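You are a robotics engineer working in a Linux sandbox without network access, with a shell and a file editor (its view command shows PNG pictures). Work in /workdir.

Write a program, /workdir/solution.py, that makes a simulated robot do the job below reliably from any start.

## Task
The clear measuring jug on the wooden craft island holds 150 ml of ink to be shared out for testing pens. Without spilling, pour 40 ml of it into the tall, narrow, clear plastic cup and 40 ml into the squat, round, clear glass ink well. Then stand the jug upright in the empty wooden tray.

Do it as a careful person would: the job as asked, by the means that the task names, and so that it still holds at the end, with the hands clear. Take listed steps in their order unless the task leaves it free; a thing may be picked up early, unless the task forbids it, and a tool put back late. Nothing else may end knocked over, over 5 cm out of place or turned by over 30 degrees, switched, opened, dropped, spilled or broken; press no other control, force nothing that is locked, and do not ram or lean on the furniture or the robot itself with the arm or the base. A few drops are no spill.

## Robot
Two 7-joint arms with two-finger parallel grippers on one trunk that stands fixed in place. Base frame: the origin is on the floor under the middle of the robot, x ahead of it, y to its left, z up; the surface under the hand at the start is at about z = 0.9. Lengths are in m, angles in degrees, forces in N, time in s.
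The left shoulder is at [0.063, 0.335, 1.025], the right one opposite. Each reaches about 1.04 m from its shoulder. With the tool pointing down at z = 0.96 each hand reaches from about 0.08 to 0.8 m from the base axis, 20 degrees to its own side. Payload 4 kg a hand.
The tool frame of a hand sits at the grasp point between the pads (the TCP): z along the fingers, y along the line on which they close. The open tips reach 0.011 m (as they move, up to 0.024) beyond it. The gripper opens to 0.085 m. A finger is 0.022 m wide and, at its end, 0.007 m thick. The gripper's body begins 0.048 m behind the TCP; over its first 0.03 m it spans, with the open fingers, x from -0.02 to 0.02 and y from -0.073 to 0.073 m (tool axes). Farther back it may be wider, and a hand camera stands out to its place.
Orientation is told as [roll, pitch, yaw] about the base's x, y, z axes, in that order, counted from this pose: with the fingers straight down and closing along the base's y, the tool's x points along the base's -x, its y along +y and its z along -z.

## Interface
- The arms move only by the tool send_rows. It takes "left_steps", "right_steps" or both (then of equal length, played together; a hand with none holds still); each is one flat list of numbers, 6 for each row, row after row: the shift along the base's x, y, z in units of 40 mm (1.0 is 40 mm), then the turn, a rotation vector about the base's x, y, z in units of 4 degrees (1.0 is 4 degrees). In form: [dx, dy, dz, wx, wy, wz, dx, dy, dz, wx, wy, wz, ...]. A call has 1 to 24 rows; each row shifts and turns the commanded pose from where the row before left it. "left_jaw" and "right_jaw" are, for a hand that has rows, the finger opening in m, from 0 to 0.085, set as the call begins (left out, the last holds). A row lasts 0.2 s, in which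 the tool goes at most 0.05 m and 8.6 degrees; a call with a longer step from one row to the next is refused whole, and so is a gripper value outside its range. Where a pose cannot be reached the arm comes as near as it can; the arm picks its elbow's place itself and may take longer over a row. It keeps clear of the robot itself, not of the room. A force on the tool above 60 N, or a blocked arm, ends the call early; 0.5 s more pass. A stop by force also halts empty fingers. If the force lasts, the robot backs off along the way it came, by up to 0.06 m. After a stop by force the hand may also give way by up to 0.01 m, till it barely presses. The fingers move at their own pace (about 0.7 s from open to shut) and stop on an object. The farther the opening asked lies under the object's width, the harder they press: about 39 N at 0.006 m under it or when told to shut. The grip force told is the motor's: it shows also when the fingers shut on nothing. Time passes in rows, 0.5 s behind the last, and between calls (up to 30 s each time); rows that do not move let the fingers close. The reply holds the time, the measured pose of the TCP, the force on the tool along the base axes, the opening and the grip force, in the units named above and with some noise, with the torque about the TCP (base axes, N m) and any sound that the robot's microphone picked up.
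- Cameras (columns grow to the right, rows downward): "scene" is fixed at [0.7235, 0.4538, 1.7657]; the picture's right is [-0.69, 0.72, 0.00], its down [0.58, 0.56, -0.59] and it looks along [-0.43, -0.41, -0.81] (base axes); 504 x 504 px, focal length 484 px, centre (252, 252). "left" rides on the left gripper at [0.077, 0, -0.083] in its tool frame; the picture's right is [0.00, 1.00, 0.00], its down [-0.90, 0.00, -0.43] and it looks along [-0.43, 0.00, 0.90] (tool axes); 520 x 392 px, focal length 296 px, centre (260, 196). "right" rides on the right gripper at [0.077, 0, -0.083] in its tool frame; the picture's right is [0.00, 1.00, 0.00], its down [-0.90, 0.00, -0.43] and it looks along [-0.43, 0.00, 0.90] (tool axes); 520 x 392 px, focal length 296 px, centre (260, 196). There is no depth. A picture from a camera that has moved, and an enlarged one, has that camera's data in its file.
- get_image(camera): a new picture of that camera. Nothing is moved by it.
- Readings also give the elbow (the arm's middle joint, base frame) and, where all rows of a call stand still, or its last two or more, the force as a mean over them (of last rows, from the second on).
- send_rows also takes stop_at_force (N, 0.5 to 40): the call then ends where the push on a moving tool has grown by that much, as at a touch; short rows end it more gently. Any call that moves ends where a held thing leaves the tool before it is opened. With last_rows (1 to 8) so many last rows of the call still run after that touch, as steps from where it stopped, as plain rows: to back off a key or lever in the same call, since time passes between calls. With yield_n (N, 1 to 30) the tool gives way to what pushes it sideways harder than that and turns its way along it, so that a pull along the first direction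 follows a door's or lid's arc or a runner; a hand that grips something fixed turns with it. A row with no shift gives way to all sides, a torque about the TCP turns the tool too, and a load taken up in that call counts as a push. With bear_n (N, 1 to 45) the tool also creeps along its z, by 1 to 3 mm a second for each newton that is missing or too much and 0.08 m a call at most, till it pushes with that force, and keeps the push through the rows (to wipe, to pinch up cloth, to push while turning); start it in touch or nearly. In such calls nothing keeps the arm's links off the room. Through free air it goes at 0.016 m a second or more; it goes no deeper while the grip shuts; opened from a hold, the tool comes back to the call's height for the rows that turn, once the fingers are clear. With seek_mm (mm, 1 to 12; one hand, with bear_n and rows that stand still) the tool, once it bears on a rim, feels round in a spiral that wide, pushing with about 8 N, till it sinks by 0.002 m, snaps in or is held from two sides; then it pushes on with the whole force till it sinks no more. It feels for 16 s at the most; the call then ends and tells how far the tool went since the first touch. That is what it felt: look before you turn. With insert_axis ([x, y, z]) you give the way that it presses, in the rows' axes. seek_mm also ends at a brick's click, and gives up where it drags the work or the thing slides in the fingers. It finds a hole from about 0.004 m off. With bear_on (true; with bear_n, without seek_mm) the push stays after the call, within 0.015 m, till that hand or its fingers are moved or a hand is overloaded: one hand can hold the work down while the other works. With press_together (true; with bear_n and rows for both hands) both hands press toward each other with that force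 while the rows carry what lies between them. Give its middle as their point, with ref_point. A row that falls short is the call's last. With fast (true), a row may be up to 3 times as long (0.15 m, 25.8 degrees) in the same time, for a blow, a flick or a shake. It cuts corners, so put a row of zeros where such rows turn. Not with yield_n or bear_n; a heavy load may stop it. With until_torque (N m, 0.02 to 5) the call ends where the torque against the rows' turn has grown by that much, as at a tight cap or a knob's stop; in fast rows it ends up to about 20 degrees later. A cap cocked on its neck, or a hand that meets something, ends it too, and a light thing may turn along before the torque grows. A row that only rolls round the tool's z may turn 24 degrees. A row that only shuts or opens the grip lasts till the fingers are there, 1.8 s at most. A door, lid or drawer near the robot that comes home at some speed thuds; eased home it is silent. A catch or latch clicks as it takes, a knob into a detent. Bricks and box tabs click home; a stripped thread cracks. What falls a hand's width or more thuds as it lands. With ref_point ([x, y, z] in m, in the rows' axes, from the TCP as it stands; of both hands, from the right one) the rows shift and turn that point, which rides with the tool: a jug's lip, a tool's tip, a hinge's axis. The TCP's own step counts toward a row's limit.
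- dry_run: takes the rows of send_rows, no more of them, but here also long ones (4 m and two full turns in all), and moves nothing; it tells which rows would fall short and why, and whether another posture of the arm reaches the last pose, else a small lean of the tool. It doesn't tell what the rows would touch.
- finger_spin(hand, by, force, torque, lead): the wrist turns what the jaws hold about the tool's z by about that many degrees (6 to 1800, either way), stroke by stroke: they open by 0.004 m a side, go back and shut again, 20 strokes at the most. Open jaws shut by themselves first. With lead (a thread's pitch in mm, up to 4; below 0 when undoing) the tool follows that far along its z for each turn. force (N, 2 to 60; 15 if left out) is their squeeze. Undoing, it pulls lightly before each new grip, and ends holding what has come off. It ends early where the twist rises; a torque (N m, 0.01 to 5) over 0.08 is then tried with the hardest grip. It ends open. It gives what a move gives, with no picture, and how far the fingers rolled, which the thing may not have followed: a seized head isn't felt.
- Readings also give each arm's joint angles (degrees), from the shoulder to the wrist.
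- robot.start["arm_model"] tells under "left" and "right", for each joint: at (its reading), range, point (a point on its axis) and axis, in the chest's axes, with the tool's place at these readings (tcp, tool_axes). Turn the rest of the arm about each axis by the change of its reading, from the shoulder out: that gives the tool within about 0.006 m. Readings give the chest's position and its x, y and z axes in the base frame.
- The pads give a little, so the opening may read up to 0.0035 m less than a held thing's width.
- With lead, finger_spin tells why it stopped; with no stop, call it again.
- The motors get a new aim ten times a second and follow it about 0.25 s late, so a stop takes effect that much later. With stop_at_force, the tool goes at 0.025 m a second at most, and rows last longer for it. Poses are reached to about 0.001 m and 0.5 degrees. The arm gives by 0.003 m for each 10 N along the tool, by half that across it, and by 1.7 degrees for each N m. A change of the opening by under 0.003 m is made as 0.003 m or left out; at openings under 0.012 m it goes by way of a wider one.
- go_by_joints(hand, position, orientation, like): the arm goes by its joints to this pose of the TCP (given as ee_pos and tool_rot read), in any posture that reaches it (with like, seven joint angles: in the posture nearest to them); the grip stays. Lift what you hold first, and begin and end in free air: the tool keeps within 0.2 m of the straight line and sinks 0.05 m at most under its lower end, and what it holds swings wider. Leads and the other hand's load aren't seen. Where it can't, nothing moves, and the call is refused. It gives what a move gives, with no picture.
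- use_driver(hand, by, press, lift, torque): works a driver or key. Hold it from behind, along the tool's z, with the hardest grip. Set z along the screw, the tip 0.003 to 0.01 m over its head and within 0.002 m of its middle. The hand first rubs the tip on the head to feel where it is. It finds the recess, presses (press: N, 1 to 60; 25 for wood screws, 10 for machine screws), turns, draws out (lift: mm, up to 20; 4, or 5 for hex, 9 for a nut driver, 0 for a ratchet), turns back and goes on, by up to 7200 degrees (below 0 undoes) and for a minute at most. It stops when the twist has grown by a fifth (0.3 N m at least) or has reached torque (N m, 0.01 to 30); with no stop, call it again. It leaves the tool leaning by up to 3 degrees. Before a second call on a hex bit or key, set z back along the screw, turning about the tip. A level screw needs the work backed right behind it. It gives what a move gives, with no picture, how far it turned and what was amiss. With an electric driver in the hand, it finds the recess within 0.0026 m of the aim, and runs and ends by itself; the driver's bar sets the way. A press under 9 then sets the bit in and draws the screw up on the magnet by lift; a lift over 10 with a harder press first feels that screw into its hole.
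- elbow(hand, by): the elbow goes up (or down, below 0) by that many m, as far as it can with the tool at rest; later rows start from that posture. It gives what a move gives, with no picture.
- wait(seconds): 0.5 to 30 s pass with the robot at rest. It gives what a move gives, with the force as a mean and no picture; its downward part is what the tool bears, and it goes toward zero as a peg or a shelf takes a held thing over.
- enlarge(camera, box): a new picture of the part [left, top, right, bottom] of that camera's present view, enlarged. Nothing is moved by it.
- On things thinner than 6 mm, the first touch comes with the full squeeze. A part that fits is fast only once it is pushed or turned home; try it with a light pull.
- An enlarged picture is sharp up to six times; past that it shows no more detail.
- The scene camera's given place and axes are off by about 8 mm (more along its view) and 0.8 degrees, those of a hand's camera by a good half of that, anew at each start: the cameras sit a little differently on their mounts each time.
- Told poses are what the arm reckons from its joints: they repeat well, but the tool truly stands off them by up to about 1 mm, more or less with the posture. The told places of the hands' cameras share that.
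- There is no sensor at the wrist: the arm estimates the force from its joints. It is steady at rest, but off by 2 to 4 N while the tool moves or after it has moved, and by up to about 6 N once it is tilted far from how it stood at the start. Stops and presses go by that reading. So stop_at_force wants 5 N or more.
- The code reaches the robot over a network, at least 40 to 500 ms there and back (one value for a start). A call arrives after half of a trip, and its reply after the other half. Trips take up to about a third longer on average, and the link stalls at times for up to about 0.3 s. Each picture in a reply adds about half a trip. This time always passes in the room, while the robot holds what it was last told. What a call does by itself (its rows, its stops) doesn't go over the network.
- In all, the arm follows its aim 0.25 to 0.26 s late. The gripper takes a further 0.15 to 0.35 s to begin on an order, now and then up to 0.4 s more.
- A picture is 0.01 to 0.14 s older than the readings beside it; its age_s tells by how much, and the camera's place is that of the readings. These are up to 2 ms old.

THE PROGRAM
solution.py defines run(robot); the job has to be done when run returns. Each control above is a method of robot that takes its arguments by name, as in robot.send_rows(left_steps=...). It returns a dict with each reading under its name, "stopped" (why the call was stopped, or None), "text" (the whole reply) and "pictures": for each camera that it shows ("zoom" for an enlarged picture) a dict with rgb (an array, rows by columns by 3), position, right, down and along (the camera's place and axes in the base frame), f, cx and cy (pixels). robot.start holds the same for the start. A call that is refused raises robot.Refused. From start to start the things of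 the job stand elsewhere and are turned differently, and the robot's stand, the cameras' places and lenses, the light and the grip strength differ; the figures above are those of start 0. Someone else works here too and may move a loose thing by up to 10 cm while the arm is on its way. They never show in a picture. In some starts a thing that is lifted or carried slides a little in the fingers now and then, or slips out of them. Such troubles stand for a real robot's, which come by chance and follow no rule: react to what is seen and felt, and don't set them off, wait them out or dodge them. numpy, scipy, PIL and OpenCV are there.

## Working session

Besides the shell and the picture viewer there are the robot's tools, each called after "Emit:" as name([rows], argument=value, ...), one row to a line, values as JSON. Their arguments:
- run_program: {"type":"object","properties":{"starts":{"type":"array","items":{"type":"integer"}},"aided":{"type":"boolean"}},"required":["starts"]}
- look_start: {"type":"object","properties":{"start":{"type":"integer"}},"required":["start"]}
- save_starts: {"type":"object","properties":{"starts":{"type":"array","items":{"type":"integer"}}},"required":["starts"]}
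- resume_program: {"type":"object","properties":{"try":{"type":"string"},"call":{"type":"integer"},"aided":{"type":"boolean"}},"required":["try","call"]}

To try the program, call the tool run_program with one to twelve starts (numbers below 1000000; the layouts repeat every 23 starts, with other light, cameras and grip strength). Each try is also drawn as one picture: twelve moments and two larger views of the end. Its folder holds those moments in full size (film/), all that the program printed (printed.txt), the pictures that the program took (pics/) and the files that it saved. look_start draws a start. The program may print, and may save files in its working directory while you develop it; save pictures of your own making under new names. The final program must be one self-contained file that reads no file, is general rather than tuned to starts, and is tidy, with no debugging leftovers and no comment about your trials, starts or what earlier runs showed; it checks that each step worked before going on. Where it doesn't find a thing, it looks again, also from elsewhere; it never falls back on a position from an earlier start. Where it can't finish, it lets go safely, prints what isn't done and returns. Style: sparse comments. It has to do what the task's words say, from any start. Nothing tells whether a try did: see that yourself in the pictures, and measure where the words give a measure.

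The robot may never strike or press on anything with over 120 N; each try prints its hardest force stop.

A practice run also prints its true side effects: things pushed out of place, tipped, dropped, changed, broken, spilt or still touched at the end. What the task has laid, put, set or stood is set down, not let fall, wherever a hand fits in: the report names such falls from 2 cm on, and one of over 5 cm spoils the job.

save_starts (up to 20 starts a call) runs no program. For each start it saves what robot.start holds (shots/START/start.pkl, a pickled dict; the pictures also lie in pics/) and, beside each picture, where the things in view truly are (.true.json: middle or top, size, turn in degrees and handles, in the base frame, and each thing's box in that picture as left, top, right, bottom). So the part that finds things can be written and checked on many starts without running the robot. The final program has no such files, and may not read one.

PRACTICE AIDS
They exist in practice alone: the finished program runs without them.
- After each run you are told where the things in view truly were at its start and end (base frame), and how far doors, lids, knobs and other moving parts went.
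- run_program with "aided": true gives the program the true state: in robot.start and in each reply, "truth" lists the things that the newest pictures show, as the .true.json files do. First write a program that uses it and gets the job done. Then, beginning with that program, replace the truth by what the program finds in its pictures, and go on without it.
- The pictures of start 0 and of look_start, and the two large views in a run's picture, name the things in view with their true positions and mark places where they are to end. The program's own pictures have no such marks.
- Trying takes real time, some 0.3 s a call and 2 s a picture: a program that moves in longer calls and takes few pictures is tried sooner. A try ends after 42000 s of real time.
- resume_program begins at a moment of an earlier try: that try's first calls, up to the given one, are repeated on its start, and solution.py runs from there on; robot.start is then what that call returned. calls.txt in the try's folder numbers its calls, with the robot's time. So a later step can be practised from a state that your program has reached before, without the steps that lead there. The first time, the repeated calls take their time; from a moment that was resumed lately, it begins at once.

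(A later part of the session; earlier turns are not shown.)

```bash
cd /workdir; cat src/d_robot.py src/e_view.py src/f_fit.py src/g_jug.py
```

```text
# ---------------------------------------------------------------- moving

OTHER = {"left": "right", "right": "left"}
SIDE = {"left": 1, "right": -1}


def camera_pose(eye, target, down):
    """Tool poses that put the hand's camera at eye, aimed at target."""
    along = unit(target - eye)
    right = unit(np.cross(down, along))
    R = np.stack([right, np.cross(along, right), along], -1) @ CAMERA_AXES.T
    return eye - R @ CAMERA_AT, R


class Body:
    """The robot, with the bookkeeping that its calls need."""

    def __init__(self, robot):
        self.robot = robot
        self.state = robot.start
        self.arms = {hand: Arm(robot.start, hand) for hand in OTHER}
        self.aim = {hand: self.pose(hand) for hand in OTHER}
        self.loads = {}  # hand: the balls that cover what it holds, in the tool's frame
        self.trails = {hand: [] for hand in OTHER}  # the postures that each arm has swung through
        self.random = np.random.default_rng(0)

    def pose(self, hand):
        turn = Rotation.from_euler("xyz", self.state[hand + "_tool_rot"], degrees=True)
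        return np.array(self.state[hand + "_ee_pos"]), turn.as_matrix() @ TOOL_ZERO

    def joints(self, hand):
        return rad(self.state[hand + "_joint angles"])

    def solid(self, hand, q=None):
        """Middles and radii of the balls that cover an arm and its load, now or in the given postures."""
        q = self.joints(hand) if q is None else q
        balls, radii = self.arms[hand].balls(q), ARM_RADII
        if hand in self.loads:
            p, R, _, _ = self.arms[hand].forward(q)
            balls = np.concatenate([balls, p[..., None, :] + self.loads[hand] @ transpose(R)], -2)
            radii = np.r_[radii, JUG_RADII]
        return balls.reshape(-1, 3), np.resize(radii, balls.size // 3)

    def rows(self, hand, poses, **options):
        """One row for each pose; gives the reason if the motion was stopped."""
        steps, (p0, R0) = [], self.aim[hand]
        for p, R in poses:
            steps.append(np.r_[(p - p0) / 0.04, turn_of(R @ R0.T) / rad(4)])
            p0, R0 = p, R
        for k in range(0, len(steps), 24):
            self.state = self.robot.send_rows(**{hand + "_steps": np.ravel(steps[k:k + 24]).tolist()}, **options)
            if self.state["stopped"] or "out of reach" in self.state["text"]:
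                self.aim[hand] = self.pose(hand)
                return self.state["stopped"] or "out of reach"
        self.aim[hand] = (p0, R0)
        return None

    def line(self, hand, p, R=None, step=0.02, **options):
        p0, R0 = self.aim[hand]
        turn = np.zeros(3) if R is None else turn_of(R @ R0.T)
        count = int(1.5 * max(np.linalg.norm(p - p0) / step, np.linalg.norm(turn) / rad(7))) + 1
        return self.rows(hand, [(p0 + (p - p0) * t, Rotation.from_rotvec(turn * t).as_matrix() @ R0)
                                for t in eased(count)], **options)

    def jaw(self, hand, opening):
        self.rows(hand, [self.aim[hand]], **{hand + "_jaw": opening})
        return self.state[hand + "_grip_width"]

    def gap(self, hand, q, posts):
        balls = self.arms[hand].balls(q)
        return np.minimum(room_gap(balls, posts),
                          ball_gap(balls, ARM_RADII, *self.solid(OTHER[hand])) - 0.02)

    def route(self, hand, goal, posts):
        """Postures that lead to goal, straight or by one stop, clear of everything; None if there are none."""
        arm, now = self.arms[hand], self.joints(hand)
        ends = np.array([now, goal])
        tight = self.gap(hand, ends, posts) - 0.003

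        def clear(a, b):
            q = np.linspace(a, b, int(np.abs(b - a).max() / 0.1) + 2)
            need = (tight + 0.05 * np.abs(q[..., None, :] - ends).max(-1)).min(-1)
            return (self.gap(hand, q, posts) > np.minimum(need, 0.03)).all(0)

        if clear(now, goal):
            return [goal]
        share = self.random.uniform(0.1, 0.9, (90, 1))
        stops = now + (goal - now) * share + self.random.normal(size=(90, 7)) * [.4, .3, .3, .3, .4, .4, 0] - [0, .2, 0, 0, 0, 0, 0]
        stops = np.clip(stops, arm.low + 0.15, arm.high - 0.15)
        stops = stops[clear(np.tile(now, (90, 1)), stops) & clear(stops, np.tile(goal, (90, 1)))]
        if not len(stops):
            return None
        return [stops[np.argmin(np.abs(stops - now).max(1) + np.abs(stops - goal).max(1))], goal]

    def swing(self, hand, goal, posts):
        """Go to a posture by the joints; tells whether the arm got there."""
        for q in self.route(hand, goal, posts) or []:
            p, R, _, _ = self.arms[hand].forward(q)
            angles = Rotation.from_matrix(R @ TOOL_ZERO).as_euler("xyz", degrees=True)
            self.trails[hand].append(self.joints(hand))
            try:
                self.state = self.robot.go_by_joints(hand=hand, position=p.tolist(), orientation=angles.tolist(),
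                                                     like=np.degrees(q).tolist())
            except self.robot.Refused:
                return False
            self.aim[hand] = self.pose(hand) if self.state["stopped"] else (p, R)
            if self.state["stopped"]:
                return False
        return np.linalg.norm(self.pose(hand)[0] - self.arms[hand].forward(goal)[0]) < 0.005

    def reach(self, hand, p, R, cost, posts, avoid):
        """Swing to the cheapest of the poses that can be reached clear of the posts and of avoid."""
        arm = self.arms[hand]
        which, q = arm.postures(p, R, also=self.joints(hand))
        good = (self.gap(hand, q, posts) > 0.02) & (arm.slack(q) > rad(4))
        order = np.argsort(cost[which] + 0.3 * np.abs(q - self.joints(hand)).max(1))
        free = (k for k in order[good[order]] if avoid is None or ball_gap(arm.balls(q[k]), ARM_RADII, *avoid) > 0.03)
        return any(self.swing(hand, q[k], posts) for k in islice(free, 10))

    def aim_camera(self, hand, target, bearings, heights, ranges, posts, avoid=None):
        """Put the hand's camera where it looks at target; earlier choices in each list are preferred."""
        choices = bearings, heights, ranges, rad([0, 50, -50])
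        ranks = np.array(np.meshgrid(*[range(len(c)) for c in choices])).reshape(4, -1)
        bearing, height, distance, roll = (np.asarray(c)[r][:, None] for c, r in zip(choices, ranks))
        level = heading(bearing[:, 0])
        eye = target + distance * (level * np.cos(height) + UP * np.sin(height))
        down = (UP * np.cos(height) - level * np.sin(height)) * np.cos(roll) + np.cross(UP, level) * np.sin(roll)
        return self.reach(hand, *camera_pose(eye, target, down), [0.12, 0.4, 0.3, 0.3] @ ranks, posts, avoid)

    def stow(self, hand, posts, avoid=None):
        """Hold the hand high, on its own side; if the way there is barred, go back the way it came."""
        arm, trail = self.arms[hand], self.trails[hand]
        rests = np.array([[arm.axes[0, 2] * SIDE[hand] * bearing, lean, 0, 1.2, 0, 1.85, self.joints(hand)[6]]
                          for lean in (-0.05, -0.4) for bearing in rad([20, 45, 70])])
        if avoid is not None:
            gaps = np.minimum(ball_gap(arm.balls(rests), ARM_RADII, *avoid), 0.06)
            rests = rests[gaps > gaps.max() - 0.01]
        for back in [None] + trail[:-7:-1]:
            if (back is None or self.swing(hand, back, posts)) and any(self.swing(hand, q, posts) for q in rests[:3]):
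                trail.clear()
                return


# ---------------------------------------------------------------- cameras

class View:
    """One picture from a hand's camera; mount is that camera's error, shared by all its pictures."""

    def __init__(self, picture, mount, shut=False):
        self.rgb, self.mount, self.shut = picture["rgb"], mount, shut
        self.f, self.centre = picture["f"], np.array([picture["cx"], picture["cy"]]) - 0.5
        self.told_eye = np.array(picture["position"])
        self.told_axes = Rotation.from_matrix(np.c_[picture["right"], picture["down"], picture["along"]]).as_matrix()
        self.log = np.log(self.rgb.astype(np.float32) + 12)

    @property
    def eye(self):
        return self.told_eye + self.told_axes @ self.mount[:3]

    @property
    def axes(self):
        return self.told_axes @ cv2.Rodrigues(self.mount[3:])[0]

    def project(self, points):
        d = (points - self.eye) @ self.axes
        return self.centre + self.f * d[..., :2] / np.maximum(d[..., 2:], 0.01)

    def back(self, pixels, z):
        ray = np.concatenate([(pixels - self.centre) / self.f, np.ones_like(pixels[..., :1])], -1) @ self.axes.T
        return self.eye + ray * (z - self.eye[2]) / ray[..., 2:]

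    def scale(self, point):
        """Pixels to the metre at a point."""
        return self.f / max((point - self.eye) @ self.axes[:, 2], 0.01)

    def shows(self, pixels, margin=2):
        """Whether the pixels are in the picture and clear of the fingers."""
        x, y = np.moveaxis((pixels - self.centre) / self.f, -1, 0)
        inside = (pixels > margin) & (pixels < np.array(self.rgb.shape[1::-1]) - 1 - margin)
        clear = (np.abs(x) > 0.16) & (y < 0.23 + 0.6 * np.abs(x)) if self.shut else np.abs(x) < 0.27
        return inside.all(-1) & ((y < 0.11) | clear)


def sample(image, pixels):
    pixels = np.asarray(pixels, np.float32)
    flat = pixels.reshape(-1, pixels.shape[-2], 2)
    values = cv2.remap(image, flat, None, cv2.INTER_LINEAR, borderMode=cv2.BORDER_REPLICATE)
    return values.reshape(pixels.shape[:-1] + image.shape[2:])


def blur(image, sigma):
    return cv2.GaussianBlur(image, (0, 0), sigma)


def grid(xs, ys, z=TABLE):
    return np.stack(np.broadcast_arrays(xs[:, None], ys[None, :], z), -1)


def grain_matches(a, b, search):
    """Cells of one flattened picture of the table and the cells of another that show the same grain."""
    (image_a, seen_a), (image_b, seen_b) = a, b
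    half, pairs = 15, []
    reach = half + search
    for i, j in np.argwhere((seen_a & seen_b)[::16, ::16]) * 16:
        if min(i, j, image_a.shape[0] - 1 - i, image_a.shape[1] - 1 - j) < reach:
            continue
        score = cv2.matchTemplate(image_b[i - reach:i + reach + 1, j - reach:j + reach + 1],
                                  image_a[i - half:i + half + 1, j - half:j + half + 1], cv2.TM_CCOEFF_NORMED)
        _, best, _, (x, y) = cv2.minMaxLoc(score)
        if best < 0.75 or not (0 < x < 2 * search and 0 < y < 2 * search):
            continue
        c = score[y - 1:y + 2, x - 1:x + 2]
        mixed = (c[2, 2] + c[0, 0] - c[2, 0] - c[0, 2]) / 4
        curve = np.array([[c[2, 1] + c[0, 1] - 2 * best, mixed], [mixed, c[1, 2] + c[1, 0] - 2 * best]])
        if np.linalg.eigvalsh(curve)[1] < -0.01:
            nudge = -np.linalg.solve(curve, [c[2, 1] - c[0, 1], c[1, 2] - c[1, 0]]) / 2
            pairs.append([[i, j], np.array([i + y, j + x]) - search + np.clip(nudge, -1, 1)])
    return np.array(pairs, float)


def calibrate(views, mounts):
    """Correct the mounts until all views agree on the table's grain; gives the disagreement left."""
    cell, corner = 0.0015, np.array([0.2, -0.55])
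    table = grid(corner[0] + cell * np.arange(440), corner[1] + cell * np.arange(760))
    spread = np.tile([0.004, 0.004, 0.008, 0.008, 0.008, 0.008], len(mounts))

    def flatten(view):
        pixels, grey = view.project(table), view.log.mean(2)
        flat = sample(grey, pixels)
        seen = view.shows(pixels) & (flat > np.log(55)) & (unit(view.eye - table)[..., 2] > 0.4)
        return blur(flat, 0.9) - blur(flat, 4), ndimage.minimum_filter(seen, 33)

    def misfit(x):
        for mount, values in zip(mounts, (x * spread).reshape(-1, 6)):
            mount[:] = values
        gaps = [(a.back(in_a, TABLE) - b.back(in_b, TABLE))[:, :2].ravel() for a, b, in_a, in_b in matches]
        return np.concatenate(gaps + [x * 0.0005]) / 0.0005

    for search in (16, 5, 3):
        flats, matches = [flatten(view) for view in views], []
        for i, a in enumerate(views):
            for j, b in enumerate(views[:i]):
                pairs = grain_matches(flats[i], flats[j], search)
                if len(pairs) > 3:
                    points = np.dstack([corner + cell * pairs, np.full(pairs.shape[:2], TABLE)])
                    matches.append((a, b, a.project(points[:, 0]), b.project(points[:, 1])))
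        if sum(len(match[2]) for match in matches) < 60:
            return np.inf
        fit = least_squares(misfit, np.concatenate(mounts) / spread, loss="soft_l1" if search > 5 else "cauchy")
        left = np.median(np.abs(misfit(fit.x))) * 0.0005
    return left


# ---------------------------------------------------------------- fitting shapes to pictures
# A cue turns colour profiles (place on the outline, outward step, log RGB) into evidence of at most 1.

TINT = np.float32([-0.78, 1.0, -0.25])  # cancels the grain; clear things come out higher than wood


def inkiness(log):
    """About 0.3 on the ink, 0 on grey and blue, below 0 on wood."""
    return (log[..., 0] + log[..., 2]) / 2 - log[..., 1]


def slope(profiles, order=1):
    along = ndimage.uniform_filter1d(profiles, 3, axis=0)
    return ndimage.gaussian_filter1d(along, 2, axis=1, order=order) * 5 ** order


def soft(x, scale):
    return x / (np.abs(x) + scale)


def tint_cue(profiles):
    tint, shade = -slope(profiles @ TINT), -slope(profiles[..., 0])
    return soft(tint, 0.025) * np.exp(-(tint / 0.17) ** 2 - ((shade + 0.12) / 0.3) ** 2)


def veil_cue(profiles):
    """Like tint_cue, but before a dark ground a clear wall shows as a light veil."""
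    shade = profiles.mean(-1)
    dark = np.clip((4.25 - ndimage.uniform_filter1d(shade, 9, axis=1)) / 0.3, 0, 1)
    return tint_cue(profiles) * (1 - dark) + dark * soft(-slope(shade), 0.15)


def ink_cue(profiles):
    glint = np.clip((profiles.min(-1) - 4.9) / 0.3, 0, 1)
    inky = np.clip(inkiness(profiles), -0.2, 0.3) - 0.15 * profiles[..., 1]
    return soft(-slope(inky * (1 - glint) - 0.45 * glint), 0.2)


def red_cue(profiles):
    return soft(-slope(inkiness(profiles), 2), 0.15)


def band_cue(profiles):
    return soft(-slope(profiles.mean(-1), 2), 0.3)


def dark_cue(profiles):
    return soft(slope(profiles.mean(-1), 2), 0.15)


def line_cue(profiles):
    strength = soft(np.abs(slope(profiles.mean(-1), 2)), 0.15)
    strength = ndimage.gaussian_filter1d(strength, 1.5, axis=1)
    return 2 * (strength - ndimage.uniform_filter1d(strength, 25, axis=1))


def trace(view, corners, lines):
    """Places along a shape's lines, or along its outline if it has none: (from, to, share, outward)."""
    pixels = view.project(corners)
    if lines is None:
        hull = cv2.convexHull(pixels.astype(np.float32), returnPoints=False)[:, 0]
        lines = np.c_[hull, np.roll(hull, -1)]
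    span = pixels[lines[:, 1]] - pixels[lines[:, 0]]
    length = np.linalg.norm(span, axis=1) + 1e-9
    ends = np.cumsum(length)
    at = np.linspace(0, ends[-1], int(np.clip(ends[-1] / 2, 8, 200)), endpoint=False)
    k = np.searchsorted(ends, at, side="right")
    share = (1 - (ends[k] - at) / length[k])[:, None]
    return lines[k, 0], lines[k, 1], share, span[k, ::-1] * [1, -1] / length[k, None]


def evidence(view, part, values, spread, fineness):
    """A cue's strength across a part's outline, and how far each value shifts that outline."""
    shape, lines, cue = part
    corners = shape(values)
    a, b, share, outward = trace(view, corners, lines)

    def places(corners):
        pixels = view.project(corners)
        return pixels[a] * (1 - share) + pixels[b] * share

    here = places(corners)
    step = max(0.5, fineness * view.scale(corners.mean(0)) / 2)
    shifts = np.stack([((places(shape(values + 0.05 * nudge)) - here) * outward).sum(1) / (0.05 * step)
                       for nudge in np.diag(spread)], 1)
    reach = int(min(3 * np.linalg.norm(shifts, axis=1).max(), 70)) + 14
    pixels = here[:, None] + outward[:, None] * step * np.arange(-reach, reach + 1)[:, None]
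    strength = cue(sample(view.log, pixels)) * view.shows(pixels)
    seen = view.shows(here) & ((corners[a] - view.eye) @ view.axes[:, 2] > 0.03)
    return strength[seen], shifts[seen], max(seen.mean(), min(seen.sum() / 80, 1)) * (seen.sum() > 5)


def fit(parts, views, guess, spread, finenesses, prior=0.0, start=None):
    """The values near guess at which the parts (shape, lines, cue) match the views best, and the match."""
    random = np.random.default_rng(0)
    guess, spread = np.asarray(guess, float), np.asarray(spread, float)
    values, width, match = guess if start is None else start, spread, 0.0
    for fineness in finenesses:
        found = [evidence(view, part[:3], values, width, fineness) for view in views for part in parts if len(part) < 4 or view in part[3]]
        found = [item for item in found if item[2] > 0.25]
        if not found:
            return guess, 0.0
        middle, cover = np.zeros(len(guess)), np.eye(len(guess))
        for _ in range(6 + len(guess)):
            tries = np.vstack([middle, random.multivariate_normal(middle, cover, 15 * len(guess) ** 2)])
            scores = 0
            for strength, shifts, weight in found:
                at = np.clip(tries @ shifts.T + strength.shape[1] // 2, 0, strength.shape[1] - 1.001)
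                rows, low = np.arange(len(strength)), at.astype(int)
                scores = scores + weight * (strength[rows, low] * (low + 1 - at) + strength[rows, low + 1] * (at - low)).mean(1)
            scores = scores / (sum(item[2] for item in found) + 0.3 * len(parts))
            scores -= prior * (((values + tries * width - guess) / spread) ** 2).sum(1)
            best = tries[np.argsort(-scores)[:len(tries) // 10]]
            cover = 0.3 * cover + 0.7 * (best - middle).T @ (best - middle) / len(best)
            middle, match = best.mean(0), scores.max()
        values, width = values + middle * width, width * 0.4
    return values, match


# ---------------------------------------------------------------- the jug and its ink

CIRCLE = heading(np.arange(48) * np.pi / 24)
SQUARE = np.array([[1, 1, 0], [-1, 1, 0], [-1, -1, 0], [1, -1, 0]], float)
AROUND = np.arange(72) * np.pi / 36
SPOUT = np.exp(-((AROUND - np.pi) / 0.294) ** 2)[:, None]
FLOOR, BORE, TAPER = 0.0035, 0.0474, 0.072
MARK_HEIGHTS = np.array([0.021, 0.037, 0.0524, 0.0674, 0.0815, 0.0954, 0.1086, 0.1215])
MARK_SPANS = np.tile([[247.5, 257.5], [247.5, 265]], (4, 1))  # degrees from the handle


def loop(count):
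    return np.c_[np.arange(count), np.roll(np.arange(count), -1)]


def handle_piece(*sections):
    """Corners of an oval tube; a section is (x, z, slant, size)."""
    a, b, _ = CIRCLE[::3].T
    return np.vstack([[x, 0, z] + size * np.c_[0.0052 * a * np.cos(slant), 0.011 * b, 0.0052 * a * np.sin(slant)]
                      for x, z, slant, size in sections])


def on_wall(degrees, z):
    return heading(rad(degrees)) * (0.0512 + 0.0608 * z)[..., None] + UP * z[..., None]


RIM = heading(AROUND) * (0.0588 + 0.0124 * SPOUT) + UP * (0.145 - 0.001 * SPOUT)
MARKS = on_wall(MARK_SPANS, MARK_HEIGHTS[:, None]).reshape(-1, 3)
HANDLE_BAR = handle_piece((0.093, 0.0305, 0, 0.5), (0.093, 0.0355, 0, 1), (0.0958, 0.118, 0, 1))
HANDLE_TOP = handle_piece((0.06, YOKE[2], 1.57, 1.02), (0.08, YOKE[2], 1.57, 1.02))
HANDLE_BEND = np.vstack([HANDLE_TOP, handle_piece((0.091, 0.13, 0.79, 1), (0.0958, 0.118, 0, 1))])
JUG_LINES = [(RIM, loop(72), line_cue), (MARKS, np.arange(16).reshape(8, 2), red_cue)]


def amount_under(tilt, level):
    """How much the tilted jug holds up to a level, counted from its origin."""
    z = np.linspace(FLOOR, 0.145, 142, endpoint=False) + 0.0005
    tilt, level, radius = np.asarray(tilt)[..., None], np.asarray(level)[..., None], BORE + TAPER * z
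    c = np.clip((z * np.cos(tilt) - level) / (radius * np.maximum(np.sin(tilt), 0.01)), -1, 1)
    return 1000 * (radius ** 2 * (np.arccos(c) - c * np.sqrt(1 - c * c))).sum(-1)


def ink_in_jug(up, amount):
    """Corners of the ink in the jug's frame, in which up is the vertical."""
    slant, levels = max(np.hypot(up[0], up[1]), 1e-6), np.linspace(-0.05, 0.04, 46)
    level = np.interp(amount, amount_under(np.arcsin(slant), levels), levels)
    arc = np.linspace(-1, 1, 32) * np.arccos(np.clip((FLOOR * up[2] - level) / (slant * BORE), -1, 1))
    z = (level + slant * BORE * np.cos(arc)) / (up[2] - slant * TAPER * np.cos(arc))
    z = np.r_[np.clip(z, FLOOR, 0.145), np.full(32, FLOOR)][:, None]
    return np.tile(heading(arc + np.arctan2(-up[1], -up[0])), (2, 1)) * (BORE + TAPER * z) + UP * z


def slid(grasp, slide):
    """The hold after the jug has shifted along its y and z, rolled between the pads and twisted about its handle."""
    back = (spin([1, 0, 0], slide[2]) @ spin(UP, slide[3])).T
    return Hold(BAR + back @ (grasp.p - BAR - [0, slide[0], slide[1]]), back @ grasp.R)


def measure_slide(views, grasp, tool, slide, amount):
    """How far the jug has slid since the grasp, from the holder's view and any other, and the match."""
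    def shape(corners):
        def posed(values):
            hold = slid(grasp, values)
            axes = tool[1] @ hold.R.T
            inside = ink_in_jug(axes[2], values[4])[corners] if isinstance(corners, slice) else corners
            return tool[0] + (inside - hold.p) @ axes.T
        return posed

    lines = [(shape(corners), lines, cue) for corners, lines, cue in JUG_LINES] + [(shape(slice(64)), None, ink_cue)]
    parts = 2 * lines + [(shape(slice(32)), None, ink_cue)] + [(shape(HANDLE_TOP), None, cue, views[:1]) for cue in (line_cue, dark_cue)]
    guess, spread = np.r_[slide * [1, 0, 1, 1], amount], np.array([0.005, 0.001, 0.08, 0.03, 6])
    starts = [guess] + [np.r_[slide[0] + y, 0, slide[2] + roll, twist, amount]
                        for y in (-0.005, 0.008) for roll, twist in ((-0.12, -0.035), (0.12, 0.045))]
    found = [fit(parts, views, guess, spread, (0.004, 0.002, 0.001), 0.002, start) for start in starts]
    values, match = fit(parts, views, max(found, key=lambda item: item[1])[0], spread * 0.3, (0.001, 0.0006), 0.001)
    return values[:4], match


def dose_tilts(top):
    """The jug's tilt row by row: up to top, a moment there, and back."""
    return READY_TILT + (top - READY_TILT) * np.r_[eased(10), 1, 1, 1 - eased(7)]


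class Doser:
    """Chooses how far to tip the jug, and learns from each dose how high the ink must stand over the lip to run."""

    tops = rad(np.arange(64, 83, 0.05))
    heads = np.arange(0.002, 0.015, 0.0001)

    def __init__(self):
        tilts = rad(np.arange(50, 84))
        rooms = amount_under(tilts, LIP[0] * np.sin(tilts) + LIP[2] * np.cos(tilts) + self.heads[:, None])
        swings = np.transpose([np.interp(np.arange(5, 16, 0.25), range(19), dose_tilts(top)) for top in self.tops])
        self.rooms = np.stack([np.interp(swings, tilts, room) for room in rooms], 1)
        self.belief = np.exp(-0.5 * ((self.heads - 0.0081) / 0.0007) ** 2)

    def flows(self, amount):
        """What leaves the jug for each head and each top: the lip acts as a weir."""
        left = amount
        for room in self.rooms:
            left = left - 0.00038 * np.maximum(left - room, 0) ** 2
        return amount - left

    def doubt(self, spread):
        self.belief = ndimage.gaussian_filter1d(self.belief, spread / 0.0001, mode="constant")

    def choose(self, amount, missing):
        """The top tilt for the next dose; the last dose is kept small, as small ones come out truer."""
        share = np.cumsum(self.belief) / self.belief.sum()
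        most, likely = self.flows(amount)[np.searchsorted(share, [0.1, 0.5])]
        wanted = missing if missing < 15 else min(missing - 9, 19)
        return self.tops[max(np.count_nonzero((most <= missing + 3) & (likely <= wanted)) - 1, 0)]

    def learn(self, amount, top, poured):
        flows = self.flows(amount)[:, np.searchsorted(self.tops, top)]
        self.belief = self.belief / self.belief.sum() * (1 + ((flows - poured) / 2) ** 2) ** -3
        self.doubt(0.0002)
```

```bash
cd /workdir; cat src/h_things.py
```

```text
# ---------------------------------------------------------------- finding the things

CELL = 0.004
REGION = grid(np.arange(0.16, 0.82, CELL), np.arange(-0.54, 0.54, CELL))


def placed(points, values):
    return points @ spin(UP, values[2]).T + [values[0], values[1], TABLE]


def seen_from_all(views, look, heights):
    """The mean of look(view) over each upright line of REGION."""
    total, count = 0, 1.0
    for view in views:
        image = look(view).astype(np.float32)
        for height in heights:
            pixels = view.project(REGION + height * UP)
            shown = view.shows(pixels)
            total, count = total + sample(image, pixels) * shown, count + shown
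    return (total / count).astype(np.float32)


def stands_out(score, inside, around):
    return cv2.filter2D(score, -1, (inside / inside.sum() - around / around.sum()).astype(np.float32))


def peaks(score, allowed, count):
    top = (score == ndimage.maximum_filter(score, 7)) & allowed & (score > 0)
    return REGION[top][np.argsort(-score[top])[:count], :2]


def clear_look(view):
    """High where a pixel is wood seen through something clear."""
    log = blur(view.log, 1.2)
    size = max(2, int(0.009 * view.f / (view.eye[2] - TABLE)))
    small = ndimage.median_filter(log[::size, ::size], (15, 15, 1))
    change = log - cv2.resize(small, None, fx=size, fy=size)[:log.shape[0], :log.shape[1]]
    likely = (np.abs(change[..., 0] + 0.15) < 0.35) & (change @ TINT < 0.16) & (log[..., 0] > log[..., 2] + 0.1)
    return np.where(likely, np.clip(change @ TINT / 0.04, -0.5, 1), -0.2)


def inky_look(view):
    return np.clip((inkiness(blur(view.log, 1)) - 0.05) / 0.15, 0, 1)


def warmth(view):
    """About 1 on wood, 0 on white and grey, below 0 on blue."""
    rgb = cv2.medianBlur(view.rgb, 9) + np.float32(12)
    ratio = np.log(rgb[..., 0] / rgb[..., 2])
    return ratio / max(np.percentile(ratio, 70), 0.3)


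def pale_look(view):
    warm = warmth(view)
    return (warm < 0.55) & (ndimage.minimum_filter(warm, 15) > -0.35) & (view.rgb.mean(2) > 60)


def clutter(views, known):
    """Posts over the pale things that stand up from the table."""
    tall = ndimage.binary_opening(seen_from_all(views, pale_look, [0.02, 0.05, 0.08]) > 0.55, iterations=4)
    tall &= (post_gap(REGION, known) > 0.025) & (REGION[..., 0] > 0.25)
    return [(x, y, 0.045, TABLE + 0.17) for x, y, _ in REGION[::8, ::8][tall[::8, ::8]]]


def plain_look(view):
    """High on wood that has no grain."""
    grey, log = view.log.mean(2), blur(view.log, 2)
    rough = blur(np.abs(blur(grey, 1) - blur(grey, 3.5)), 2.5)
    return np.where(log[..., 0] - log[..., 2] > 0.2, np.clip(1.5 - rough / 0.008, -1, 1), -0.5)


class Thing:
    """Something on the table; values are its x, y and yaw, base is the height of what it stands on.

    A search must reach the match least, a check at close range the match sure;
    trust is the weight of such a check against what was known before."""

    values, base, doubts, trust = None, 0.0, 0, 0.5

    @property
    def place(self):
        return np.r_[self.values[:2], TABLE + self.base]

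    def shapes(self, parts):
        return [(lambda values, corners=corners: placed(corners + self.base * UP, values), lines, cue)
                for corners, lines, cue in parts]

    def match(self, parts, views, guess, spread, finenesses, prior=0.0):
        return fit(self.shapes(parts), views, guess, spread, finenesses, prior)

    def best(self, parts, views, guesses, spread):
        found = [self.match(parts, views, guess, spread, (0.003, 0.0015)) for guess in guesses]
        if not found:
            return None, 0.0
        return self.match(parts, views, max(found, key=lambda item: item[1])[0], np.multiply(spread, 0.5), (0.0015, 0.0008))

    def search(self, views, allowed):
        """The best place for the thing among the allowed cells of REGION, and its match."""
        return self.best(self.outline, views, self.guesses(views, allowed), self.spread)

    def check(self, views):
        return self.match(self.details, views, self.values, [0.002, 0.002, 0.06], (0.0012, 0.0006), 0.003)

    def crowding(self, states, posts):
        """Above 0 where the jug comes near any other thing; above 1 too near."""
        own = self.posts()
        return (0.035 - jug_gap(states, [post for post in posts if post not in own]).min(1)) / 0.025


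class Jug(Thing):
    name, least, sure, trust, spread = "jug", 0.25, 0.16, 0.0, (0.005, 0.005, 0.01)
    lines = JUG_LINES + [(piece, None, cue) for piece in (HANDLE_BAR, HANDLE_BEND) for cue in (line_cue, tint_cue)]
    amount, faced = FULL, False  # faced: the handle has been seen since the jug last moved

    @property
    def outline(self):
        return [(ink_in_jug(UP, self.amount), None, ink_cue)]

    details = outline

    def guesses(self, views, allowed):
        distance = np.hypot(*np.mgrid[-18:19, -18:19]) * CELL
        score = stands_out(seen_from_all(views, inky_look, [0.015]), distance < 0.046, np.abs(distance - 0.064) < 0.008)
        yaw = 0 if self.values is None else self.values[2]
        return [[*place, yaw] for place in peaks(score - 0.2, allowed, 3)]

    def face(self, views):
        """The jug's values with the handle's true direction, and the match."""
        guesses = [[*self.values[:2], yaw] for yaw in rad(np.arange(0, 360, 15))]
        return self.best(self.lines, views, guesses, (0.004, 0.004, 0.1))

    def posts(self):
        top = self.place[2] + 0.145
        return [(*self.place[:2], 0.072, top), (*placed(np.array([0.09, 0, 0]), self.values)[:2], 0.015, top)]


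class Vessel(Thing):
    """Forms are the ways its ink may lie: (gap to the wall, height of the meniscus)."""

    sure, spread = 0.135, (0.005, 0.005, 0.4)
    lip_gap, hover = 0.0085, CARRY_HEIGHT

    def __init__(self):
        self.amount, self.doses, self.depth = 0.0, 0, 0.0
        self.barred = []  # the jug's yaws at which the pouring cannot be watched

    def guesses(self, views, allowed):
        if self.amount:
            score = seen_from_all(views, inky_look, [self.depth / 2])
        else:
            score = seen_from_all(views, clear_look, self.height * np.array([0.15, 0.5, 0.85]))
        return [[*place, yaw] for place in peaks(blur(score, 2.2) - blur(score, 9), allowed, 5) for yaw in self.yaws]

    def posts(self):
        return [(*self.place[:2], 0.03, TABLE + self.height)]

    @property
    def outside(self):
        return np.vstack([self.section * self.foot, self.section * self.rim + self.height * UP])

    @property
    def outline(self):
        return [(self.ink(self.depth), None, ink_cue) if self.amount else (self.outside, None, veil_cue)]

    @property
    def details(self):
        outside, inside = self.outside, self.ink(self.height - self.floor)
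        rim = (outside + inside)[len(self.section):] / 2
        return [(outside, None, veil_cue), (outside, None, line_cue), (rim, loop(len(rim)), line_cue), (inside, None, veil_cue)]

    def ink(self, depth, gap=0.0):
        return np.vstack([self.section * (self.bore + self.taper * z - gap) + UP * (self.floor + z) for z in (0, depth)])

    def read(self, view):
        """The ink's depth, the vessel's values, and how clearly the ink shows."""
        def ink(gap):
            return [(lambda values: placed(self.ink(values[3], gap), values), None, ink_cue)]

        parts, spread = ink(0) + ink(0.0012) + self.shapes(self.details[:3]), np.array([0.0015, 0.0015, 0.04, 0.003])
        found = [fit(parts, [view], [*self.values, depth], spread, (0.002, 0.001), prior=0.002)
                 for depth in np.arange(0.003, self.height - 0.008, 0.006)]
        values = fit(parts, [view], max(found, key=lambda item: item[1])[0], spread / 2, (0.0008, 0.0005, 0.0003))[0]
        match = fit(ink(0), [view], values, spread / 3, (0.0015,), 0.01)[1]
        found = [(*fit(ink(gap), [view], values, spread / 4, (0.0006, 0.0004), 0.01), meniscus) for gap, meniscus in self.forms]
        values, _, meniscus = max(found, key=lambda item: item[1])
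        return max(values[3] - meniscus, 0), values[:3], match

    def check(self, views):
        """Once there is ink to be seen, it tells the place, and its amount is read as well."""
        if self.doses:
            depth, values, match = self.read(views[0])
            if match > 0.17 and (depth > self.depth - 0.003 or self.doubts):
                self.depth, self.amount = depth, 1e6 * self.area * (self.bore + self.taper * depth / 2) ** 2 * depth
                return values, match
        return (self.values, 0.0) if self.amount else super().check(views)

    def visit(self, arm, yaw, posts):
        """The jug's states while it pours at each yaw, and how near they come to other things."""
        states = pouring(self, yaw[:, None], np.r_[READY_TILT, rad([62, 72, self.last_tilt]), READY_TILT])
        barred = (np.abs(wrap(yaw[:, None] - self.barred)) < 0.45).any(1)
        return states, np.where(barred, 1, self.crowding(states, posts))


class Cup(Vessel):
    name, least, yaws = "cup", 0.24, (0, 0.8)
    height, foot, rim, set_back, last_tilt = 0.085, 0.0196, 0.0196, 0.0138, 76
    section, area, floor, bore, taper = SQUARE, 4, 0.003, 0.0173, 0
    forms = [(0, 0.0024), (0.0012, 0.0003)]


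class Well(Vessel):
    name, least, yaws = "ink well", 0.3, (0,)
    height, foot, rim, set_back, last_tilt = 0.045, 0.026, 0.0296, 0.018, 80
    section, area, floor, bore, taper = CIRCLE, np.pi, 0.0035, 0.023, 0.085
    forms = [(0, 0.0017)]


class Tray(Thing):
    name, least, sure, spread = "tray", 0.3, 0.25, (0.007, 0.007, 0.06)
    hover, floor, half = 0.055, 0.008, np.array([0.13, 0.1, 0])
    outline = details = [(SQUARE * (half - [0.005, 0.005, 0]) + 0.034 * UP, loop(4), band_cue)]

    def guesses(self, views, allowed):
        plain, yaws, scores = seen_from_all(views, plain_look, [self.floor]), rad(np.arange(0, 180, 4)), []
        for yaw in yaws:
            cells = np.abs(grid(*[np.arange(-48, 49) * CELL] * 2, 0) @ spin(UP, yaw))
            out = (cells - self.half)[..., :2].max(-1)
            scores.append(stands_out(plain, out < -0.022, np.abs(out - 0.008) < 0.02))
        scores = np.array(scores) * allowed
        k, i, j = np.unravel_index(scores.argmax(), scores.shape)
        return [[*REGION[i, j, :2], yaws[k]]] if scores.max() > 0.4 else []

    def posts(self):
        spots = grid(np.linspace(-0.1, 0.1, 5), np.linspace(-0.07, 0.07, 4), 0).reshape(-1, 3)
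        return [(x, y, 0.04, TABLE + 0.035) for x, y, _ in placed(spots, self.values)]

    def visit(self, arm, yaw, posts):
        """The jug standing in the tray at each yaw: in the middle, or nearer the arm if that is far."""
        axes, home = spin(UP, self.values[2]), (arm.points[1] - self.place) * [1, 1, 0]
        want = axes.T @ unit(home) * max(np.linalg.norm(home) - 0.58, 0)
        handle, room = 0.09 * heading(yaw - self.values[2]), self.half + [-0.022, -0.022, 1]
        foot = np.clip(want - 0.25 * handle, -room - np.minimum(-0.053, handle - 0.015), room - np.maximum(0.053, handle + 0.015))
        states = standing(self.place + foot @ axes.T + self.floor * UP, yaw)[:, None]
        return states, self.crowding(states, posts)

    def holds(self, jug):
        return (np.abs((jug.place - self.place) @ spin(UP, self.values[2])) < self.half - [0.05, 0.05, -1]).all()


class Spot(Thing):
    """A free place on the table where the jug can be put down and taken anew."""

    name, hover, floor = "free spot", 0.055, 0.0

    def __init__(self, place):
        self.values = np.r_[place[:2], 0]

    def posts(self):
        return []

    def visit(self, arm, yaw, posts):
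        states = standing(self.place, yaw)[:, None]
        return states, self.crowding(states, posts)
```

```bash
cd /workdir; sed -n 1,260p src/i_job.py
```

```text
# ---------------------------------------------------------------- the job

UNKNOWN = [(0.55, y, 0.27, TABLE + 0.17) for y in (-0.45, -0.15, 0.15, 0.45)]  # the table before it has been seen
SURVEY = [(45, 62, 0.4, 0.06), (100, 48, 0.5, 0.04), (170, 58, 0.46, 0.12)]  # bearing, height, range, aim to the side


    """Things are not as planned; the step is planned anew."""


class Job:
    def __init__(self, robot):
        self.robot, self.body = robot, Body(robot)
        self.mounts = {hand: np.zeros(6) for hand in OTHER}
        self.jug, self.cup, self.well, self.tray = self.things = Jug(), Cup(), Well(), Tray()
        self.goals = [self.cup, self.well, self.tray]
        self.clutter = UNKNOWN
        self.doser = Doser()
        self.hand = self.hold = self.state = None  # who holds the jug, how, and where it is
        self.grasped = self.slide = None  # the hold as it was taken, and how far the jug has slid since
        self.gripped = None  # the grip's width when the hold was last measured
        self.loose = False
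        self.retakes, self.turns = 4, 4  # how often the jug may yet be taken anew, or turned where it stands

    def standing(self, but=()):
        """The things known to stand on the table."""
        return [t for t in self.things if t.values is not None and t not in but and not (t is self.jug and self.hand)]

    def posts(self, but=()):
        return self.clutter + [post for thing in self.standing(but) for post in thing.posts()]

    # ------------------------------------------------------------ looking

    def look(self, hand):
        return View(self.robot.get_image(camera=hand)["pictures"][hand], self.mounts[hand], self.width(hand) < 0.06)

    def zoom(self, hand, view, point, reach):
        """The part of the hand's present view that lies within reach of a point, enlarged."""
        size = np.array(view.rgb.shape[1::-1])
        half = np.clip(reach * view.scale(point) / size[1], 0.09, 0.5) * size
        middle = np.clip(view.project(point), half, size - half)
        reply = self.robot.enlarge(camera=hand, box=np.r_[middle - half, middle + half].astype(int).tolist())
        return View(reply["pictures"]["zoom"], self.mounts[hand])

    def survey(self):
        """Look the table over from several sides, true the cameras and find the things."""
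        views = [View(self.robot.start["pictures"][hand], self.mounts[hand]) for hand in OTHER]
        for shift in (0, 25, -25):
            for bearing, height, distance, aside in SURVEY:
                for hand, side in SIDE.items():
                    if self.body.aim_camera(hand, np.array([0.45, side * aside, TABLE]),
                                            side * rad(bearing + shift + np.array([0, 10, -10, 20, -20])),
                                            rad([height, height + 6]), [distance, distance - 0.05], UNKNOWN):
                        views.append(self.look(hand))
            if calibrate(views, list(self.mounts.values())) < 0.001:
                break
        else:
            raise Failed("the cameras do not agree on the table")
        self.bare = seen_from_all(views, lambda view: warmth(view) > 0.55, [0]) > 0.55
        for thing in (self.jug, self.tray, self.well, self.cup):
            if not self.pick_out(thing, views):
                self.find(thing)
            if thing is self.jug:
                self.find_handle()
        self.bare |= np.linalg.norm(REGION - self.jug.place, axis=2) < 0.095
        self.clutter = clutter(views, [post for thing in self.things for post in thing.posts()])

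    def pick_out(self, thing, views, within=1.0):
        """Search the views for a thing, no farther than within from where it was."""
        others = self.standing(but=[thing]) if isinstance(thing, Vessel) else []
        allowed = post_gap(REGION, [post for other in others for post in other.posts()]) > 0.005
        if thing.values is not None:
            allowed &= np.linalg.norm(REGION - thing.place, axis=2) < within
        values, match = thing.search(views, allowed)
        self.note("search", thing, values, match)
        if match > thing.least:
            thing.values = values
        return match > thing.least

    def look_around(self, target, attempt, reach=None):
        """Views of a place from several sides, other ones at each attempt; enlarged if reach is given."""
        hands = sorted((hand for hand in OTHER if hand != self.hand), key=lambda hand: -SIDE[hand] * target[1])
        views, posts = [], self.posts() + [(*target[:2], 0.2, TABLE + 0.15)]
        for k, bearing in enumerate((60, 90, 160)):
            hand = hands[k % len(hands)]
            bearings = SIDE[hand] * rad(bearing + (0, 25, -25, 45)[attempt] + np.array([0, 15, -15, 30, -30]))
            if self.body.aim_camera(hand, target, bearings, rad([55, 65, 45]), [0.38 + 0.04 * attempt, 0.5], posts):
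                view = self.look(hand)
                views.append(self.zoom(hand, view, target, reach) if reach else view)
        return views

    def find(self, thing):
        """Look for a thing from new sides: first near where it was, then all over the table."""
        for attempt in range(4):
            near = thing.values is not None and attempt < 2
            views = self.look_around(thing.place if near else np.array([0.45, 0, TABLE]), attempt)
            if views and self.pick_out(thing, views, 0.17 if near and not attempt else 1.0):
                return
        raise Failed(f"the {thing.name} was not found")

    def find_handle(self):
        views = []
        for attempt in range(4):
            views += self.look_around(self.jug.place + 0.08 * UP, attempt, 0.12)
            values, match = self.jug.face(views)
            self.note("search", self.jug, values, match)
            if match > 0.11 - 0.01 * attempt:
                self.jug.values, self.jug.faced = values, True
                return
        raise Failed("the jug's handle was not found")

    def in_place(self, thing, views):
        """Whether a thing still stands where it did; if so, its place is refined."""
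        values, match = thing.check(views)
        self.note("confirm", thing, values, match)
        if match > thing.sure and np.linalg.norm(values[:2] - thing.values[:2]) < 0.007:
            thing.values = thing.values + thing.trust * (values - thing.values)
            return True
        return thing.doubts > 0 and match > thing.sure * 0.6 ** thing.doubts

    def find_again(self, thing):
        before = thing.place
        self.find(thing)
        moved = np.linalg.norm(thing.place - before)
        thing.doubts = thing.doubts + 1 if moved < 0.008 else 0  # found where it was: it only shows badly
        raise Again(f"the {thing.name} is {moved:.3f} m from where it was")

    def confirm(self, thing, views):
        if not self.in_place(thing, views):
            self.retire()
            self.find_again(thing)

    def confirm_vessel(self, vessel, view):
        self.confirm(vessel, [self.zoom(OTHER[self.hand], view, vessel.place + 0.5 * vessel.height * UP, 0.06)])
        self.jug.amount = FULL - self.cup.amount - self.well.amount

    def check_hold(self, goal, view):
        """Measure how the jug sits in the fingers and make up for a small slide; after a large one, plan anew."""
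        views = [self.look(self.hand)]
        if view is not None:
            views.append(self.zoom(OTHER[self.hand], view, jug_points(self.state, JUG_BALLS[1:2])[0], 0.1))
        slide, match = measure_slide(views, self.grasped, self.body.pose(self.hand), self.slide, self.jug.amount)
        self.note("hold", slid(self.grasped, slide), slide, match)
        if match > 0.11:
            self.slide = slide
        true, hold, width = slid(self.grasped, self.slide), self.hold_for(goal), self.width(self.hand)
        off_pads = abs((BAR - true.p) @ true.R[:, 2] - PADS)
        self.loose = self.retakes > 0 and (match <= 0.11 or off_pads > 0.01 or abs(self.slide[2]) > rad(14))
        turned = np.linalg.norm(turn_of(hold.R @ self.hold.R.T))
        self.doser.doubt(0.0001 + 0.002 * turned + 2 * abs(width - self.gripped))
        self.gripped = width
        if turned > rad(6) or (self.loose and isinstance(goal, Vessel)):
            self.retire()
            raise Again("the jug has slid in the fingers")
        self.set_hold(hold)
        self.move([self.state])

    def note(self, *args):
        pass

    # ------------------------------------------------------------ handling the jug

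    def set_hold(self, hold):
        self.hold = hold
        self.body.loads[self.hand] = (JUG_BALLS - hold.p) @ hold.R

    def hold_for(self, goal):
        """The measured hold; to stand the jug, its roll is made up for only as far as the wrist does not sink."""
        hold = slid(self.grasped, self.slide)
        sinks = 0 if isinstance(goal, Vessel) else max(hold.R[2, 2], 0)
        back = spin([1, 0, 0], -sinks * np.sign(hold.R[1, 2]))
        return Hold(back @ hold.p, back @ hold.R)

    def width(self, hand):
        return self.body.state[hand + "_grip_width"]

    def measured_state(self):
        p, R = self.body.pose(self.hand)
        axes = R @ self.hold.R.T
        return np.r_[p + axes @ (LIP - self.hold.p), np.arctan2(-axes[0, 1], axes[1, 1]), np.arctan2(axes[2, 0], axes[2, 2])]

    def check_grip(self, stopped):
        """Raise if the jug has left the fingers or its motion was cut short."""
        if self.width(self.hand) < 0.004 or "left the tool" in (stopped or ""):
            self.let_go()
            self.find(self.jug)
            raise Again("the jug slipped out of the fingers")
        if stopped:
            self.state = self.measured_state()
            self.state[4] = min(self.state[4], READY_TILT)
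            self.body.line(self.hand, *self.hold.tool(self.state))
            raise (Again if stopped == "out of reach" else Failed)(f"the {self.hand} arm was stopped: {stopped}")

    def move(self, states, step=0.012):
        """Take the jug to one state in a straight line, or through many, one to a row."""
        p, R = self.hold.tool(np.array(states))
        if len(states) == 1:
            self.check_grip(self.body.line(self.hand, p[0], R[0], step))
        else:
            self.check_grip(self.body.rows(self.hand, zip(p, R)))
        self.state = states[-1]

    def retire(self):
        """Lift the held jug clear of whatever stands on the table."""
        if self.hand and raised(self.state, CARRY_HEIGHT)[2] > self.state[2] + 0.005:
            self.move([raised(self.state, CARRY_HEIGHT)], 0.02)

    def withdraw(self, hand, thickness, back=None):
        """Open the fingers a little, back off from the handle and rise."""
        p, R = self.body.aim[hand]
        back = p - BACK_OFF * R[:, 2] if back is None else back
        self.jug.faced = False
        self.body.jaw(hand, thickness + 0.02)
        self.body.line(hand, back, step=0.012)
        self.body.line(hand, back + RISE * UP)
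        self.body.jaw(hand, 0.085)

    def let_go(self):
        hand, state = self.hand, self.measured_state()
        self.jug.values = np.r_[jug_points(state, np.zeros((1, 3)))[0, :2], state[3]]
        self.hand = self.hold = self.state = None
        self.loose = False
        del self.body.loads[hand]
        self.withdraw(hand, BAR_WIDTH)

    def make_way(self, hand, postures):
        """Get the other arm out of the way of the given postures."""
        other, sweep = OTHER[hand], self.body.solid(hand, postures)
        if ball_gap(*self.body.solid(other), *sweep) < 0.05:
            self.body.stow(other, self.posts(), sweep)
        if ball_gap(*self.body.solid(other), *sweep) < 0.01:
            raise Failed(f"the {other} arm could not make way")

    def obstacles(self, hand):
        """The posts that a carry has to keep clear of, with the other arm's shoulder."""
        return self.posts(but=[self.jug]) + [(*self.body.arms[OTHER[hand]].points[1, :2], 0.06, 1.35)]

    def legs(self, goals):
        """First legs toward the goals as (hand, leg), the best first."""
        hand = self.hand
        if not hand:
            return self.grasps(standing(self.jug.place, self.jug.values[2]), goals)
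        return [(hand, leg) for leg in plan(self.body.arms[hand], self.body.joints(hand)[None], self.hold_for(goals[0])[None],
                                            self.state[None], goals, self.obstacles(hand))]

    def grasps(self, state, goals, leans=LEANS):
        for lean in leans:
            found = [(hand, leg) for hand, arm in self.body.arms.items()
                     for leg in plan_grasp(arm, state, lean, goals, self.obstacles(hand))]
            if found:
                break
        return sorted(found, key=lambda item: (-item[1].reach, item[1].cost))

    def spots(self):
        """Bare places between the arms, roomy ones near the jug first."""
        room = np.minimum(post_gap(REGION, self.posts(but=[self.jug])), CELL * ndimage.distance_transform_edt(self.bare))
        x, y, _ = np.moveaxis(REGION, -1, 0)
        way = np.linalg.norm(REGION[..., :2] - (self.state if self.hand else self.jug.place)[:2], axis=2)
```

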